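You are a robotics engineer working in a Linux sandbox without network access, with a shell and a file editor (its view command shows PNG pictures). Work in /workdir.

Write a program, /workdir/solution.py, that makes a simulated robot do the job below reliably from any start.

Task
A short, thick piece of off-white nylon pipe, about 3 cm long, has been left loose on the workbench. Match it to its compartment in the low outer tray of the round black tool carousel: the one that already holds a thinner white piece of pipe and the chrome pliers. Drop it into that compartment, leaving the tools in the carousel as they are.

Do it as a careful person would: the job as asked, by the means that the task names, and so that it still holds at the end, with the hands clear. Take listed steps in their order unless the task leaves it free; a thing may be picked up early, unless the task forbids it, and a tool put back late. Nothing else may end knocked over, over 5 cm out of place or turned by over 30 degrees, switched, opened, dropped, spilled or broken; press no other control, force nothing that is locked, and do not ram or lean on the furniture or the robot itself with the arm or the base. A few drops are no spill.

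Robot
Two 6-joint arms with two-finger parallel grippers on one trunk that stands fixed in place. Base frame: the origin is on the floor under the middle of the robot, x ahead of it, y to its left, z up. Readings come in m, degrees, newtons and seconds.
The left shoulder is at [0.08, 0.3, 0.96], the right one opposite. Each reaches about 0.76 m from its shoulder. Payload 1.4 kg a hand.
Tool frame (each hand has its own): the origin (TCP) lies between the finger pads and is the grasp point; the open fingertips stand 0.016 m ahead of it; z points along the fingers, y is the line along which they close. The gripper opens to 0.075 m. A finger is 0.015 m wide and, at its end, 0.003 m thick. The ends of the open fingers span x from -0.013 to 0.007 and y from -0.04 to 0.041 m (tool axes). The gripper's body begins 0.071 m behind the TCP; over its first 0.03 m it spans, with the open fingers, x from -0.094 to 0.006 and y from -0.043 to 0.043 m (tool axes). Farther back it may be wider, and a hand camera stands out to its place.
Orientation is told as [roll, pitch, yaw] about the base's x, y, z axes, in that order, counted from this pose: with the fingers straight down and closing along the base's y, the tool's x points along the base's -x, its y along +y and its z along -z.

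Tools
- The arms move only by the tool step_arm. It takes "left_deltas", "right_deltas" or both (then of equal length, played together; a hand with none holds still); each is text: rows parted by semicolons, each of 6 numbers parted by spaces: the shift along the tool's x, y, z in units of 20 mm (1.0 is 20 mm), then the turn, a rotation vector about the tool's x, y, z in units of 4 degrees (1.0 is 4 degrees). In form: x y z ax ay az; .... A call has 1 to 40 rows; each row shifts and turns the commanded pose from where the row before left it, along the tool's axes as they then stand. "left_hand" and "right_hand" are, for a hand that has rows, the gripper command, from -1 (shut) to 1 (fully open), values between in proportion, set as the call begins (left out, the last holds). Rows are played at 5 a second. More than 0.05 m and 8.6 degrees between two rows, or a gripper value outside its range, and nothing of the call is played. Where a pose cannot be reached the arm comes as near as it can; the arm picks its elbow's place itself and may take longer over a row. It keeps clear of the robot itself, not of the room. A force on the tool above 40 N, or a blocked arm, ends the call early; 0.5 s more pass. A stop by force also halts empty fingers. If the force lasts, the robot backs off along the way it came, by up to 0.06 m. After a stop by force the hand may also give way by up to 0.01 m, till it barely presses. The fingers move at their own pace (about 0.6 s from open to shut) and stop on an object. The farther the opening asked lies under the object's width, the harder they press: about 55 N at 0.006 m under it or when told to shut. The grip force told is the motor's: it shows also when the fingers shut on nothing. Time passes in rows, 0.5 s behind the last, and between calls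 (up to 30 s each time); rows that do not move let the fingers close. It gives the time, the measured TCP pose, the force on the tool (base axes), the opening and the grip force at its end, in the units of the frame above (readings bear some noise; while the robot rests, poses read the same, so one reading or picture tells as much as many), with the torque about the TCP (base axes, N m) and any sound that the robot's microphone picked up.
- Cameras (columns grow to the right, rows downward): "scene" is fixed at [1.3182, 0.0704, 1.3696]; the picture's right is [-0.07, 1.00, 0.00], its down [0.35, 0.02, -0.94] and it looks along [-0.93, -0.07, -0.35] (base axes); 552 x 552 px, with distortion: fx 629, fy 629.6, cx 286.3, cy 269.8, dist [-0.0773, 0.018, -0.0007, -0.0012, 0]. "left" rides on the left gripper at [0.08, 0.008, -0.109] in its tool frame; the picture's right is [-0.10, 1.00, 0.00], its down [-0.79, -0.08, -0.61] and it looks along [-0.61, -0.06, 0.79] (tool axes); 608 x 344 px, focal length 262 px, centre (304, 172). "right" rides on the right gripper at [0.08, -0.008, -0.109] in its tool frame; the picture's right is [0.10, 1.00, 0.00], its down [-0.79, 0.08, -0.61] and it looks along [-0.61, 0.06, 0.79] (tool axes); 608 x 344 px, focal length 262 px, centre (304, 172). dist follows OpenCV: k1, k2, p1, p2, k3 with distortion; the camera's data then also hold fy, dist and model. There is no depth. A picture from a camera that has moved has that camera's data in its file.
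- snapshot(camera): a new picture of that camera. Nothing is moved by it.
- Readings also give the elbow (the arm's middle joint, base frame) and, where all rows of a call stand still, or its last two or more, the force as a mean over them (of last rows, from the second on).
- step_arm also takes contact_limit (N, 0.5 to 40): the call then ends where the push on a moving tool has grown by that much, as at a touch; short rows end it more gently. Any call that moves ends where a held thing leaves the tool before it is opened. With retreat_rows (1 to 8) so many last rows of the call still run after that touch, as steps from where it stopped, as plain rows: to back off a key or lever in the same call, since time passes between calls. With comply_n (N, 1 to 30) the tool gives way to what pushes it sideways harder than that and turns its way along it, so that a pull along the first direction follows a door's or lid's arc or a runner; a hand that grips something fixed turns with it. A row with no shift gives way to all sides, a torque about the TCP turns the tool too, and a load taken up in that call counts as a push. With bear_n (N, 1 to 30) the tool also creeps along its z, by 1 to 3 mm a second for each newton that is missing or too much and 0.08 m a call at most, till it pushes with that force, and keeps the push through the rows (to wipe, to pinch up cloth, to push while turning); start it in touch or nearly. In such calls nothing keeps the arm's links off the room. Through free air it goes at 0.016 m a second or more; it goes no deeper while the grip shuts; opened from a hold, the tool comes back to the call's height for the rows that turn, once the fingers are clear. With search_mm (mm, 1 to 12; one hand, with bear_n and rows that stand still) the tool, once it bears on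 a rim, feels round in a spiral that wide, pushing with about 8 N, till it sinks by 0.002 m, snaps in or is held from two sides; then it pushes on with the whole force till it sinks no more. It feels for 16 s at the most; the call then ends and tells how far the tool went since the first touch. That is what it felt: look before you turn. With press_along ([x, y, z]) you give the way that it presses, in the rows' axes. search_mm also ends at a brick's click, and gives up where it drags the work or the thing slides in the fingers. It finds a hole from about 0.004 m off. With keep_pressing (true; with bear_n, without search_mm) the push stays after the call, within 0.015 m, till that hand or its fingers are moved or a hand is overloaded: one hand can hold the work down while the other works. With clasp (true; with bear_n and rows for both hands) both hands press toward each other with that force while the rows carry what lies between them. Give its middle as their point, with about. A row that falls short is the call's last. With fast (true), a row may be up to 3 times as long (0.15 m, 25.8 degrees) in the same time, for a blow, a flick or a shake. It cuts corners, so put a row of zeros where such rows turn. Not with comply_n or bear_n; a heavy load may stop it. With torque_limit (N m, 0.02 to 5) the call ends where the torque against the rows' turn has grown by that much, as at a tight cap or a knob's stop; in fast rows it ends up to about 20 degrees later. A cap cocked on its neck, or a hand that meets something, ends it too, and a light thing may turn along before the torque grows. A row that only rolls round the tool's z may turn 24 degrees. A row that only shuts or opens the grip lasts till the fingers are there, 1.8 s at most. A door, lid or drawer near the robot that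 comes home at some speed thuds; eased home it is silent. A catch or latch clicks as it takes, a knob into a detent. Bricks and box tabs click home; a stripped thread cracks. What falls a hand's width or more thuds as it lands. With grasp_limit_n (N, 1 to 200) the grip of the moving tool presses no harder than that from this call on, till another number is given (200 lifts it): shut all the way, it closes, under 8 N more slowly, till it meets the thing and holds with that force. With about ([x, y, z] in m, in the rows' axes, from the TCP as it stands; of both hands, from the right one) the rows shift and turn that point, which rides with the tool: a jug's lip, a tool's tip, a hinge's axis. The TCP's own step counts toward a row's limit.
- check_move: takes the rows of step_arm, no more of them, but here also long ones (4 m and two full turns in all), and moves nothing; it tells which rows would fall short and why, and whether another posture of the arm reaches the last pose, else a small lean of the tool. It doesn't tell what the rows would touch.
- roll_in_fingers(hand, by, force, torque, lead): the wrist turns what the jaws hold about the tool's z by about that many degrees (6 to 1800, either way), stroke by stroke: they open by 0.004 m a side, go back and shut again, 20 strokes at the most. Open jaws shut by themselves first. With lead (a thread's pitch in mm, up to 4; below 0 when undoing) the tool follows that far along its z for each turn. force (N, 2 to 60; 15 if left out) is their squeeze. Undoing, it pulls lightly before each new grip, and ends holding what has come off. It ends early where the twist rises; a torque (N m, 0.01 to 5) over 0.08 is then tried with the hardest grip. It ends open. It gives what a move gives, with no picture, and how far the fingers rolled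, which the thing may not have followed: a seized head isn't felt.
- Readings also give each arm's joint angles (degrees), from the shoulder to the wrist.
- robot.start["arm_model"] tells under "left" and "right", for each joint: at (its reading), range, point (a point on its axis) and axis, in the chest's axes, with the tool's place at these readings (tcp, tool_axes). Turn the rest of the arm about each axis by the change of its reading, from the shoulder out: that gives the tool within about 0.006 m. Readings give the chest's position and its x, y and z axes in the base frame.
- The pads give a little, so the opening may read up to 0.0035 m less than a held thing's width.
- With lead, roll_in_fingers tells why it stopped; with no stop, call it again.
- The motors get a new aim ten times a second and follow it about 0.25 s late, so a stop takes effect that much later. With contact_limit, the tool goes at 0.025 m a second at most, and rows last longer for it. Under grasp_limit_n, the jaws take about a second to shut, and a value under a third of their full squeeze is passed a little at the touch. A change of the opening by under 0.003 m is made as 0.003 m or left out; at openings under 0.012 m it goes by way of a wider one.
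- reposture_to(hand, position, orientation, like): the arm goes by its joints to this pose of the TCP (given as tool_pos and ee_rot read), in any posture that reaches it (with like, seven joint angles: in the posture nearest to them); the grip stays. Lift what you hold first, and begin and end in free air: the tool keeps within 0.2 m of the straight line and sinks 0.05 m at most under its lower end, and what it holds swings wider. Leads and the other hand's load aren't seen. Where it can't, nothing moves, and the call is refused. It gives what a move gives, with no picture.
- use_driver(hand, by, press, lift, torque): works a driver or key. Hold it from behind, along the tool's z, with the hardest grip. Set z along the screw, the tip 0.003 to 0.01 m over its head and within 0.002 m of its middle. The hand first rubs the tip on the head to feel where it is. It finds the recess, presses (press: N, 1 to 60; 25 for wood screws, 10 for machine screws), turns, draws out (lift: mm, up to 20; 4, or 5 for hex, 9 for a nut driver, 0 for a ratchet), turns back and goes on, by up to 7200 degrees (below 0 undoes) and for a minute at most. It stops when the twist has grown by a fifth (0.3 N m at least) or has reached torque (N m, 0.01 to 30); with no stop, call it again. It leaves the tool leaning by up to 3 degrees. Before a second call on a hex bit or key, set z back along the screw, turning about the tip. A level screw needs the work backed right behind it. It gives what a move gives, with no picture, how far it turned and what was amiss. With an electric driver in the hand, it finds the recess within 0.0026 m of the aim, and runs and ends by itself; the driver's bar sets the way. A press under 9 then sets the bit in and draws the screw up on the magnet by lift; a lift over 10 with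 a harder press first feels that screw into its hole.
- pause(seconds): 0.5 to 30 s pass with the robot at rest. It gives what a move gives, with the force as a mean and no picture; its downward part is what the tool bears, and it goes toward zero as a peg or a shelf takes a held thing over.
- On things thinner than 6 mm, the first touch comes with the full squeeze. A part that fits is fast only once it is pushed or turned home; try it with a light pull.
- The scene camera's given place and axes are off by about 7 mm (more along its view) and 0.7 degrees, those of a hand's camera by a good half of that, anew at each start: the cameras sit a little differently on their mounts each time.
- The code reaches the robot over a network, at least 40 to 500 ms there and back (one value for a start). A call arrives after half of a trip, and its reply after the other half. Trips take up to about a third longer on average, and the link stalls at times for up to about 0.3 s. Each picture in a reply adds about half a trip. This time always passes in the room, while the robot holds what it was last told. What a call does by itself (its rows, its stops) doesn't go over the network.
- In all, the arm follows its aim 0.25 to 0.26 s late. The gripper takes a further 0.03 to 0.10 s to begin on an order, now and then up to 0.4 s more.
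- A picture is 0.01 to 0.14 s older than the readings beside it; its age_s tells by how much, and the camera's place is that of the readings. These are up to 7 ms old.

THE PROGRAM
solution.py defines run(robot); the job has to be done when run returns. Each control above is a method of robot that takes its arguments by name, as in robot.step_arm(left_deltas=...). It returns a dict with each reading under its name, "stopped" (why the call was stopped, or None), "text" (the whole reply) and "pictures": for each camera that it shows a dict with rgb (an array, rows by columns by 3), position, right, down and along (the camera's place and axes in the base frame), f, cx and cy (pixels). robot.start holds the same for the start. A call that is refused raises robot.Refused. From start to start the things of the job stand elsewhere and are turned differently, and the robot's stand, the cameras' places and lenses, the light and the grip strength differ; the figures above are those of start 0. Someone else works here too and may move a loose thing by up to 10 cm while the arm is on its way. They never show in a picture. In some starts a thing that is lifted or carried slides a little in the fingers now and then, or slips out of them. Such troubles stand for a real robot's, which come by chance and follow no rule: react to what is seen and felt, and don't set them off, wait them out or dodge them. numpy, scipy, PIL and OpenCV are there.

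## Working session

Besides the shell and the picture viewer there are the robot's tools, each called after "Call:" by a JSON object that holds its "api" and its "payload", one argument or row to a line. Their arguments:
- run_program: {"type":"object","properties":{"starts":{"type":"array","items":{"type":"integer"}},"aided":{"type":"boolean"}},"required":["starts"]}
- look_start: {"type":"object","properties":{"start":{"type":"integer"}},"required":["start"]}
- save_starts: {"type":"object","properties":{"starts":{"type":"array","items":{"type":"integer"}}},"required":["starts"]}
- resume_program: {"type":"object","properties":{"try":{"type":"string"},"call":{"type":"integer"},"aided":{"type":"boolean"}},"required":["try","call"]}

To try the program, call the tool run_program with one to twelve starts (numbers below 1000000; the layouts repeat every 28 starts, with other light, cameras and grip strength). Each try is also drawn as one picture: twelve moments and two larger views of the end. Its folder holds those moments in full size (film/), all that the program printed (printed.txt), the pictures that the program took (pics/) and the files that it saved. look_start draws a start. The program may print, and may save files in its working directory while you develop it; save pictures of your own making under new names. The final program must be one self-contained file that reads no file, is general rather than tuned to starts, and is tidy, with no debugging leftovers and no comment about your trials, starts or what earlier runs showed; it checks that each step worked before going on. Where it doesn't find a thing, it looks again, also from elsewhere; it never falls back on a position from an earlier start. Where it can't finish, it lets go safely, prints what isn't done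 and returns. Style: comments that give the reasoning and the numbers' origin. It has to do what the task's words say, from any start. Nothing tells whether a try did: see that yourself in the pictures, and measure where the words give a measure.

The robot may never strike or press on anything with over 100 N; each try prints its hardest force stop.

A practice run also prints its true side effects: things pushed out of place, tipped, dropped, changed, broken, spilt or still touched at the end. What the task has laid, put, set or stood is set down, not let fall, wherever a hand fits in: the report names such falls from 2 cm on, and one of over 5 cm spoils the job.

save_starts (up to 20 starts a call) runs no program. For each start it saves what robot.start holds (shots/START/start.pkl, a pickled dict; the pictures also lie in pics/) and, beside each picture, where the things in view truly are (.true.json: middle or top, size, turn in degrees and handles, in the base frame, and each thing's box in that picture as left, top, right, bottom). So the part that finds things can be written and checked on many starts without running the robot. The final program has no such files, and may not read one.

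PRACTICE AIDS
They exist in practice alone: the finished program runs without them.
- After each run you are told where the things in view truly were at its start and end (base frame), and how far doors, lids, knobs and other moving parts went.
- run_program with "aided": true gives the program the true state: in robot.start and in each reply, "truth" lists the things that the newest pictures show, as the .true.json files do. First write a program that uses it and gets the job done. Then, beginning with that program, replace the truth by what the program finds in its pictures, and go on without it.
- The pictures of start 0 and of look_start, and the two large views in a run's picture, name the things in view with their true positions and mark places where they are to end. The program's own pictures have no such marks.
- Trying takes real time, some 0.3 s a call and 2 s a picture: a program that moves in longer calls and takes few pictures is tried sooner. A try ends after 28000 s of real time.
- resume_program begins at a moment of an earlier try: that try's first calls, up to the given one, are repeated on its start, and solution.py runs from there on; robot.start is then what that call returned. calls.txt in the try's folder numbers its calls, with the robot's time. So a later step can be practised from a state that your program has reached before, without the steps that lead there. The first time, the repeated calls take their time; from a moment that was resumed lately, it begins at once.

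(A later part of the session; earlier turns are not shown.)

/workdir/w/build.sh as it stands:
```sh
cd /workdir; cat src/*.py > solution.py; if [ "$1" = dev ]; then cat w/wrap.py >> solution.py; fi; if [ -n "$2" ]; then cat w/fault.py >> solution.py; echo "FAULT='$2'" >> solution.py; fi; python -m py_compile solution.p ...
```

View /workdir/w/z.png

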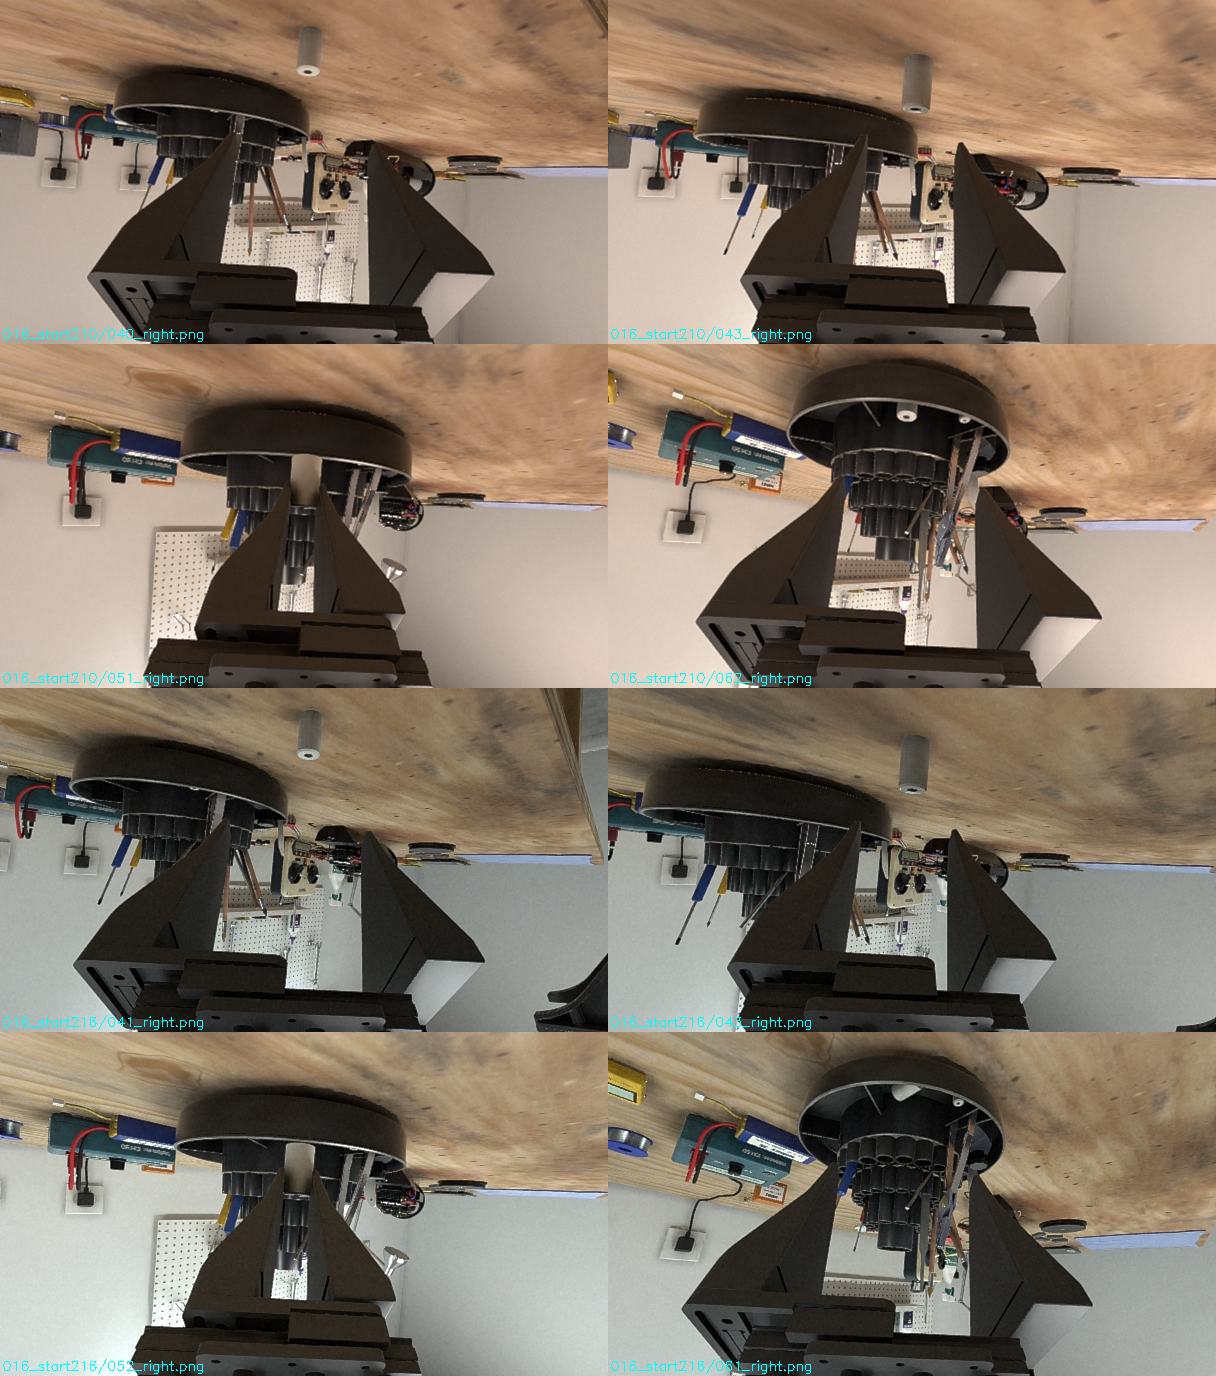

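```bash
cd /workdir && cat > solution.py <<'E'
def run(robot):
    r = robot.snapshot(camera="right")
    s = robot.start
    print(s["right_tool_pos"], s["right_ee_rot"], s["right_contact_force"], s["right_width"])
    for t in r.get("truth") or []:
        if "thick" in t["name"]: print(t)
E
```

```text
(no output)
```

Call:
{"api": "resume_program", "payload": {
  "try": "016_start210",
  "call": 41,
  "aided": true
}}

```text
start 210: the program ran to its end; ended at 93 s after 1 calls; force stops 0; side effects: nylon spacer is still touched; picture: runs/019_start210/film.png
truly, at the start (base frame, m): thick nylon spacer middle [0.609, 0.18, 0.863], turned -52.0 degrees; carousel front pocket top [0.668, -0.107, 0.863], turned -145.0 degrees; deck hatch plate middle [0.75, -0.36, 0.853], turned -90.0 degrees; chrome flat-nose pliers middle [0.663, -0.056, 0.939], turned -87.0 degrees; steel probe middle [0.685, -0.074, 0.947], turned 117.0 degrees; flat-nose pliers handle middle [0.671, -0.056, 0.937], turned to -0.0 degrees (shut 0.0, open 28.0); notched glue spreader middle [0.717, 0.066, 0.899], turned -163.0 degrees; flat precision screwdriver middle [0.747, -0.126, 0.96], turned 115.0 degrees; round file middle [0.702, -0.055, 0.993], turned 115.0 degrees; steel parts dish middle [0.75, -0.53, 0.871], turned -90.0 degrees; mini tube cutter middle [0.742, 0.042, 0.875], turned -65.0 degrees; flux brush middle [0.728, 0.034, 0.969], turned 115.0 degrees; tool carousel middle [0.75, -0.05, 0.894], turned to 0.0 degrees (shut 0.0, open 360.0); thin hex key middle [0.822, 0.223, 0.851], turned -90.0 degrees; wooden dowel middle [0.735, 0.025, 0.962], turned 114.0 degrees; small steel hex key middle [0.809, 0.167, 0.866], turned -54.0 degrees
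truly, at the end (base frame, m): thick nylon spacer middle [0.677, -0.118, 0.916], turned -60.0 degrees; carousel front pocket top [0.668, -0.107, 0.863], turned -145.0 degrees; steel probe middle [0.685, -0.074, 0.947], turned 117.0 degrees; flat-nose pliers handle middle [0.671, -0.056, 0.937], turned to -0.0 degrees (shut 0.0, open 28.0); chrome flat-nose pliers middle [0.663, -0.056, 0.939], turned -87.0 degrees; thin nylon spacer middle [0.643, -0.084, 0.875], turned -90.0 degrees; flat precision screwdriver middle [0.747, -0.126, 0.96], turned 115.0 degrees; round file middle [0.702, -0.055, 0.993], turned 115.0 degrees; tool carousel middle [0.75, -0.05, 0.894], turned to 0.0 degrees (shut 0.0, open 360.0); cross precision screwdriver middle [0.805, -0.103, 0.96], turned 116.0 degrees; wedge gauge middle [0.669, -0.003, 0.882], turned -65.0 degrees; detail brush middle [0.732, -0.004, 0.997], turned 115.0 degrees; wooden dowel middle [0.735, 0.025, 0.962], turned 114.0 degrees; flux brush middle [0.728, 0.034, 0.969], turned 115.0 degrees; flat precision screwdriver middle [0.827, -0.042, 0.96], turned 115.0 degrees; nylon bolt middle [0.794, 0.004, 0.936], turned 112.0 degrees
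truly, parts that move: flat-nose pliers handle turns from 0 (shut) to 28 (open) degrees: -0 at the start, -0 to -0 on the way, -0 at the end; tool carousel turns from 0 (shut) to 360 (open) degrees: 0 at the start, 0 to 0 on the way, 0 at the end
[0.6701, -0.1231, 0.9341] [0.5, -55.3, 43.3] [-7.6, -2.0, -0.8] 0.0148
{'name': 'thick nylon spacer', 'centre': [0.677, -0.118, 0.916], 'size': [0.016, 0.016, 0.027], 'yaw': -60.0, 'tilt': 4, 'foot_top_z': [0.902, 0.93]}
```

Call:
{"api": "resume_program", "payload": {
  "try": "016_start210",
  "call": 43,
  "aided": true
}}

```text
start 210: the program ran to its end; ended at 98 s after 1 calls; force stops 0; side effects: nylon spacer is still touched; picture: runs/020_start210/film.png
truly, at the start (base frame, m): thick nylon spacer middle [0.609, 0.18, 0.863], turned -52.0 degrees; carousel front pocket top [0.668, -0.107, 0.863], turned -145.0 degrees; deck hatch plate middle [0.75, -0.36, 0.853], turned -90.0 degrees; chrome flat-nose pliers middle [0.663, -0.056, 0.939], turned -87.0 degrees; steel probe middle [0.685, -0.074, 0.947], turned 117.0 degrees; flat-nose pliers handle middle [0.671, -0.056, 0.937], turned to -0.0 degrees (shut 0.0, open 28.0); notched glue spreader middle [0.717, 0.066, 0.899], turned -163.0 degrees; flat precision screwdriver middle [0.747, -0.126, 0.96], turned 115.0 degrees; round file middle [0.702, -0.055, 0.993], turned 115.0 degrees; steel parts dish middle [0.75, -0.53, 0.871], turned -90.0 degrees; mini tube cutter middle [0.742, 0.042, 0.875], turned -65.0 degrees; flux brush middle [0.728, 0.034, 0.969], turned 115.0 degrees; tool carousel middle [0.75, -0.05, 0.894], turned to 0.0 degrees (shut 0.0, open 360.0); thin hex key middle [0.822, 0.223, 0.851], turned -90.0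 degrees; wooden dowel middle [0.735, 0.025, 0.962], turned 114.0 degrees; small steel hex key middle [0.809, 0.167, 0.866], turned -54.0 degrees
truly, at the end (base frame, m): thick nylon spacer middle [0.676, -0.118, 0.878], turned -60.0 degrees; carousel front pocket top [0.668, -0.107, 0.863], turned -145.0 degrees; steel probe middle [0.685, -0.074, 0.947], turned 117.0 degrees; flat-nose pliers handle middle [0.671, -0.056, 0.937], turned to -0.0 degrees (shut 0.0, open 28.0); chrome flat-nose pliers middle [0.663, -0.056, 0.939], turned -87.0 degrees; flat precision screwdriver middle [0.747, -0.126, 0.96], turned 115.0 degrees; tool carousel middle [0.75, -0.05, 0.894], turned to 0.0 degrees (shut 0.0, open 360.0); round file middle [0.702, -0.055, 0.993], turned 115.0 degrees; wedge gauge middle [0.669, -0.003, 0.882], turned -65.0 degrees; cross precision screwdriver middle [0.805, -0.103, 0.96], turned 116.0 degrees; detail brush middle [0.732, -0.004, 0.997], turned 115.0 degrees; wooden dowel middle [0.735, 0.025, 0.962], turned 114.0 degrees; flat precision screwdriver middle [0.827, -0.042, 0.96], turned 115.0 degrees; mini tube cutter middle [0.742, 0.042, 0.875], turned -65.0 degrees; flux brush middle [0.728, 0.034, 0.969], turned 115.0 degrees; nylon bolt middle [0.794, 0.004, 0.936], turned 112.0 degrees
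truly, parts that move: flat-nose pliers handle turns from 0 (shut) to 28 (open) degrees: -0 at the start, -0 to -0 on the way, -0 at the end; tool carousel turns from 0 (shut) to 360 (open) degrees: 0 at the start, 0 to 0 on the way, 0 at the end
[0.6696, -0.1237, 0.8959] [0.5, -55.4, 43.3] [0.2, -0.6, 1.8] 0.0148
{'name': 'thick nylon spacer', 'centre': [0.676, -0.118, 0.878], 'size': [0.016, 0.016, 0.027], 'yaw': -60.0, 'tilt': 4, 'foot_top_z': [0.863, 0.892]}
```

Call:
{"api": "resume_program", "payload": {
  "try": "016_start216",
  "call": 43,
  "aided": true
}}

```text
start 216: the program ran to its end; ended at 99 s after 1 calls; force stops 0; side effects: nylon spacer is still touched; picture: runs/021_start216/film.png
truly, at the start (base frame, m): thick nylon spacer middle [0.604, 0.19, 0.863], turned -128.0 degrees; carousel front pocket top [0.618, -0.057, 0.863], turned -145.0 degrees; vice screw bar middle [0.305, -0.57, 0.896], turned to 0.0 degrees (shut 0.0, open 200.0); deck hatch plate middle [0.7, -0.31, 0.853], turned -90.0 degrees; tray power lead middle [0.712, 0.355, 0.921], turned to 0.0 degrees (shut 0.0, open -25.0); notched glue spreader middle [0.667, 0.116, 0.899], turned -163.0 degrees; wedge gauge middle [0.619, 0.047, 0.882], turned -65.0 degrees; steel parts dish middle [0.7, -0.48, 0.871], turned -90.0 degrees; mini tube cutter middle [0.692, 0.092, 0.875], turned -65.0 degrees; flux brush middle [0.678, 0.084, 0.969], turned 115.0 degrees; steel probe middle [0.635, -0.024, 0.947], turned 117.0 degrees; chrome flat-nose pliers middle [0.613, -0.006, 0.939], turned -87.0 degrees; wooden dowel middle [0.685, 0.075, 0.962], turned 114.0 degrees; thin hex key middle [0.772, 0.273, 0.851], turned -90.0 degrees; flat precision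 screwdriver middle [0.697, -0.076, 0.96], turned 115.0 degrees; small steel hex key middle [0.759, 0.217, 0.866], turned -54.0 degrees
truly, at the end (base frame, m): thick nylon spacer middle [0.626, -0.068, 0.882], turned -148.0 degrees; carousel front pocket top [0.618, -0.057, 0.863], turned -145.0 degrees; steel probe middle [0.635, -0.024, 0.947], turned 117.0 degrees; flat-nose pliers handle middle [0.621, -0.006, 0.937], turned to -0.0 degrees (shut 0.0, open 28.0); chrome flat-nose pliers middle [0.613, -0.006, 0.939], turned -87.0 degrees; flat precision screwdriver middle [0.697, -0.076, 0.96], turned 115.0 degrees; tool carousel middle [0.7, 0.0, 0.894], turned to 0.0 degrees (shut 0.0, open 360.0); round file middle [0.652, -0.005, 0.993], turned 115.0 degrees; wedge gauge middle [0.619, 0.047, 0.882], turned -65.0 degrees; cross precision screwdriver middle [0.755, -0.053, 0.96], turned 116.0 degrees; detail brush middle [0.682, 0.046, 0.997], turned 115.0 degrees; wooden dowel middle [0.685, 0.075, 0.962], turned 114.0 degrees; flat precision screwdriver middle [0.777, 0.008, 0.96], turned 115.0 degrees; flux brush middle [0.678, 0.084, 0.969], turned 115.0 degrees; mini tube cutter middle [0.692, 0.092, 0.875], turned -65.0 degrees; nylon bolt middle [0.744, 0.054, 0.936], turned 112.0 degrees
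truly, parts that move: vice screw bar turns from 0 (shut) to 200 (open) degrees: 0 at the start, 0 to 0 on the way, 0 at the end; tray power lead turns from 0 (shut) to -25 (open) degrees: 0 at the start, 0 to 0 on the way, 0 at the end; tool carousel turns from 0 (shut) to 360 (open) degrees: 0 at the start, 0 to 0 on the way, 0 at the end; flat-nose pliers handle turns from 0 (shut) to 28 (open) degrees: -0 at the start, -0 to -0 on the way, -0 at the end
[0.6186, -0.0744, 0.8959] [3.3, -54.0, 39.6] [-0.8, -0.1, 1.9] 0.0149
{'name': 'thick nylon spacer', 'centre': [0.626, -0.068, 0.882], 'size': [0.016, 0.016, 0.027], 'yaw': -148.0, 'tilt': 4, 'foot_top_z': [0.868, 0.897]}
```

Call:
{"api": "resume_program", "payload": {
  "try": "016_start210",
  "call": 44,
  "aided": true
}}

```text
start 210: the program ran to its end; ended at 100 s after 1 calls; force stops 0; side effects: carousel is still touched; picture: runs/022_start210/film.png
truly, at the start (base frame, m): thick nylon spacer middle [0.609, 0.18, 0.863], turned -52.0 degrees; carousel front pocket top [0.668, -0.107, 0.863], turned -145.0 degrees; deck hatch plate middle [0.75, -0.36, 0.853], turned -90.0 degrees; chrome flat-nose pliers middle [0.663, -0.056, 0.939], turned -87.0 degrees; steel probe middle [0.685, -0.074, 0.947], turned 117.0 degrees; flat-nose pliers handle middle [0.671, -0.056, 0.937], turned to -0.0 degrees (shut 0.0, open 28.0); notched glue spreader middle [0.717, 0.066, 0.899], turned -163.0 degrees; flat precision screwdriver middle [0.747, -0.126, 0.96], turned 115.0 degrees; round file middle [0.702, -0.055, 0.993], turned 115.0 degrees; steel parts dish middle [0.75, -0.53, 0.871], turned -90.0 degrees; mini tube cutter middle [0.742, 0.042, 0.875], turned -65.0 degrees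; flux brush middle [0.728, 0.034, 0.969], turned 115.0 degrees; tool carousel middle [0.75, -0.05, 0.894], turned to 0.0 degrees (shut 0.0, open 360.0); thin hex key middle [0.822, 0.223, 0.851], turned -90.0 degrees; wooden dowel middle [0.735, 0.025, 0.962], turned 114.0 degrees; small steel hex key middle [0.809, 0.167, 0.866], turned -54.0 degrees
truly, at the end (base frame, m): thick nylon spacer middle [0.675, -0.116, 0.876], turned -62.0 degrees; carousel front pocket top [0.666, -0.105, 0.863], turned -147.0 degrees; steel probe middle [0.685, -0.072, 0.947], turned 115.0 degrees; flat-nose pliers handle middle [0.671, -0.053, 0.937], turned to -0.0 degrees (shut 0.0, open 28.0); chrome flat-nose pliers middle [0.663, -0.054, 0.939], turned -88.0 degrees; flat precision screwdriver middle [0.747, -0.126, 0.96], turned 113.0 degrees; tool carousel middle [0.75, -0.05, 0.894], turned to -1.9 degrees (shut 0.0, open 360.0); round file middle [0.702, -0.053, 0.993], turned 113.0 degrees; wedge gauge middle [0.671, -0.001, 0.882], turned -67.0 degrees; cross precision screwdriver middle [0.803, -0.107, 0.96], turned 113.0 degrees; detail brush middle [0.733, -0.003, 0.997], turned 113.0 degrees; wooden dowel middle [0.738, 0.025, 0.962], turned 111.0 degrees; flat precision screwdriver middle [0.828, -0.046, 0.959], turned 111.0 degrees; flux brush middle [0.727, 0.035, 0.969], turned 113.0 degrees; mini tube cutter middle [0.745, 0.042, 0.875], turned -67.0 degrees; nylon bolt middle [0.796, 0.003, 0.936], turned 110.0 degrees
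truly, parts that move: flat-nose pliers handle turns from 0 (shut) to 28 (open) degrees: -0 at the start, -0 to -0 on the way, -0 at the end; tool carousel turns from 0 (shut) to 360 (open) degrees: 0 at the start, -1.9 to 0 on the way, -1.9 at the end
[0.6701, -0.1238, 0.8957] [0.7, -55.4, 43.1] [-5.5, -1.3, 0.8] 0.0289
{'name': 'thick nylon spacer', 'centre': [0.675, -0.116, 0.876], 'size': [0.016, 0.016, 0.027], 'yaw': -62.0, 'tilt': 0, 'foot_top_z': [0.863, 0.89]}
```

Call:
{"api": "resume_program", "payload": {
  "try": "016_start216",
  "call": 44,
  "aided": true
}}

```text
start 216: the program ran to its end; ended at 101 s after 1 calls; force stops 0; side effects: none; picture: runs/023_start216/film.png
truly, at the start (base frame, m): thick nylon spacer middle [0.604, 0.19, 0.863], turned -128.0 degrees; carousel front pocket top [0.618, -0.057, 0.863], turned -145.0 degrees; vice screw bar middle [0.305, -0.57, 0.896], turned to 0.0 degrees (shut 0.0, open 200.0); deck hatch plate middle [0.7, -0.31, 0.853], turned -90.0 degrees; tray power lead middle [0.712, 0.355, 0.921], turned to 0.0 degrees (shut 0.0, open -25.0); notched glue spreader middle [0.667, 0.116, 0.899], turned -163.0 degrees; wedge gauge middle [0.619, 0.047, 0.882], turned -65.0 degrees; steel parts dish middle [0.7, -0.48, 0.871], turned -90.0 degrees; mini tube cutter middle [0.692, 0.092, 0.875], turned -65.0 degrees; flux brush middle [0.678, 0.084, 0.969], turned 115.0 degrees; steel probe middle [0.635, -0.024, 0.947], turned 117.0 degrees; chrome flat-nose pliers middle [0.613, -0.006, 0.939], turned -87.0 degrees; wooden dowel middle [0.685, 0.075, 0.962], turned 114.0 degrees; thin hex key middle [0.772, 0.273, 0.851], turned -90.0 degrees; flat precision screwdriver middle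 [0.697, -0.076, 0.96], turned 115.0 degrees; small steel hex key middle [0.759, 0.217, 0.866], turned -54.0 degrees
truly, at the end (base frame, m): thick nylon spacer middle [0.628, -0.065, 0.871], turned -91.0 degrees; carousel front pocket top [0.618, -0.057, 0.863], turned -145.0 degrees; steel probe middle [0.636, -0.024, 0.947], turned 117.0 degrees; flat-nose pliers handle middle [0.621, -0.006, 0.937], turned to -0.0 degrees (shut 0.0, open 28.0); chrome flat-nose pliers middle [0.613, -0.006, 0.939], turned -87.0 degrees; flat precision screwdriver middle [0.697, -0.076, 0.96], turned 115.0 degrees; tool carousel middle [0.7, 0.0, 0.894], turned to -0.0 degrees (shut 0.0, open 360.0); round file middle [0.652, -0.005, 0.993], turned 115.0 degrees; wedge gauge middle [0.619, 0.047, 0.882], turned -65.0 degrees; cross precision screwdriver middle [0.755, -0.053, 0.96], turned 116.0 degrees; detail brush middle [0.682, 0.046, 0.997], turned 115.0 degrees; wooden dowel middle [0.685, 0.075, 0.962], turned 114.0 degrees; flat precision screwdriver middle [0.777, 0.008, 0.96], turned 115.0 degrees; flux brush middle [0.678, 0.084, 0.969], turned 115.0 degrees; mini tube cutter middle [0.692, 0.092, 0.875], turned -65.0 degrees; nylon bolt middle [0.744, 0.054, 0.936], turned 112.0 degrees
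truly, parts that move: vice screw bar turns from 0 (shut) to 200 (open) degrees: 0 at the start, 0 to 0 on the way, 0 at the end; tray power lead turns from 0 (shut) to -25 (open) degrees: 0 at the start, 0 to 0 on the way, 0 at the end; flat-nose pliers handle turns from 0 (shut) to 28 (open) degrees: -0 at the start, -0 to -0 on the way, -0 at the end; tool carousel turns from 0 (shut) to 360 (open) degrees: 0 at the start, 0 to 0 on the way, -0 at the end
[0.6186, -0.0743, 0.8958] [3.3, -54.0, 39.6] [-1.1, -0.1, 1.9] 0.0288
{'name': 'thick nylon spacer', 'centre': [0.628, -0.065, 0.871], 'size': [0.016, 0.016, 0.027], 'yaw': -91.0, 'tilt': 90, 'foot_top_z': [0.86, 0.882]}
```

```bash
cd /workdir && sh w/build.sh && cmp solution.py w/clean_28of28.py && echo same
```

```text
1244 solution.py
same
```

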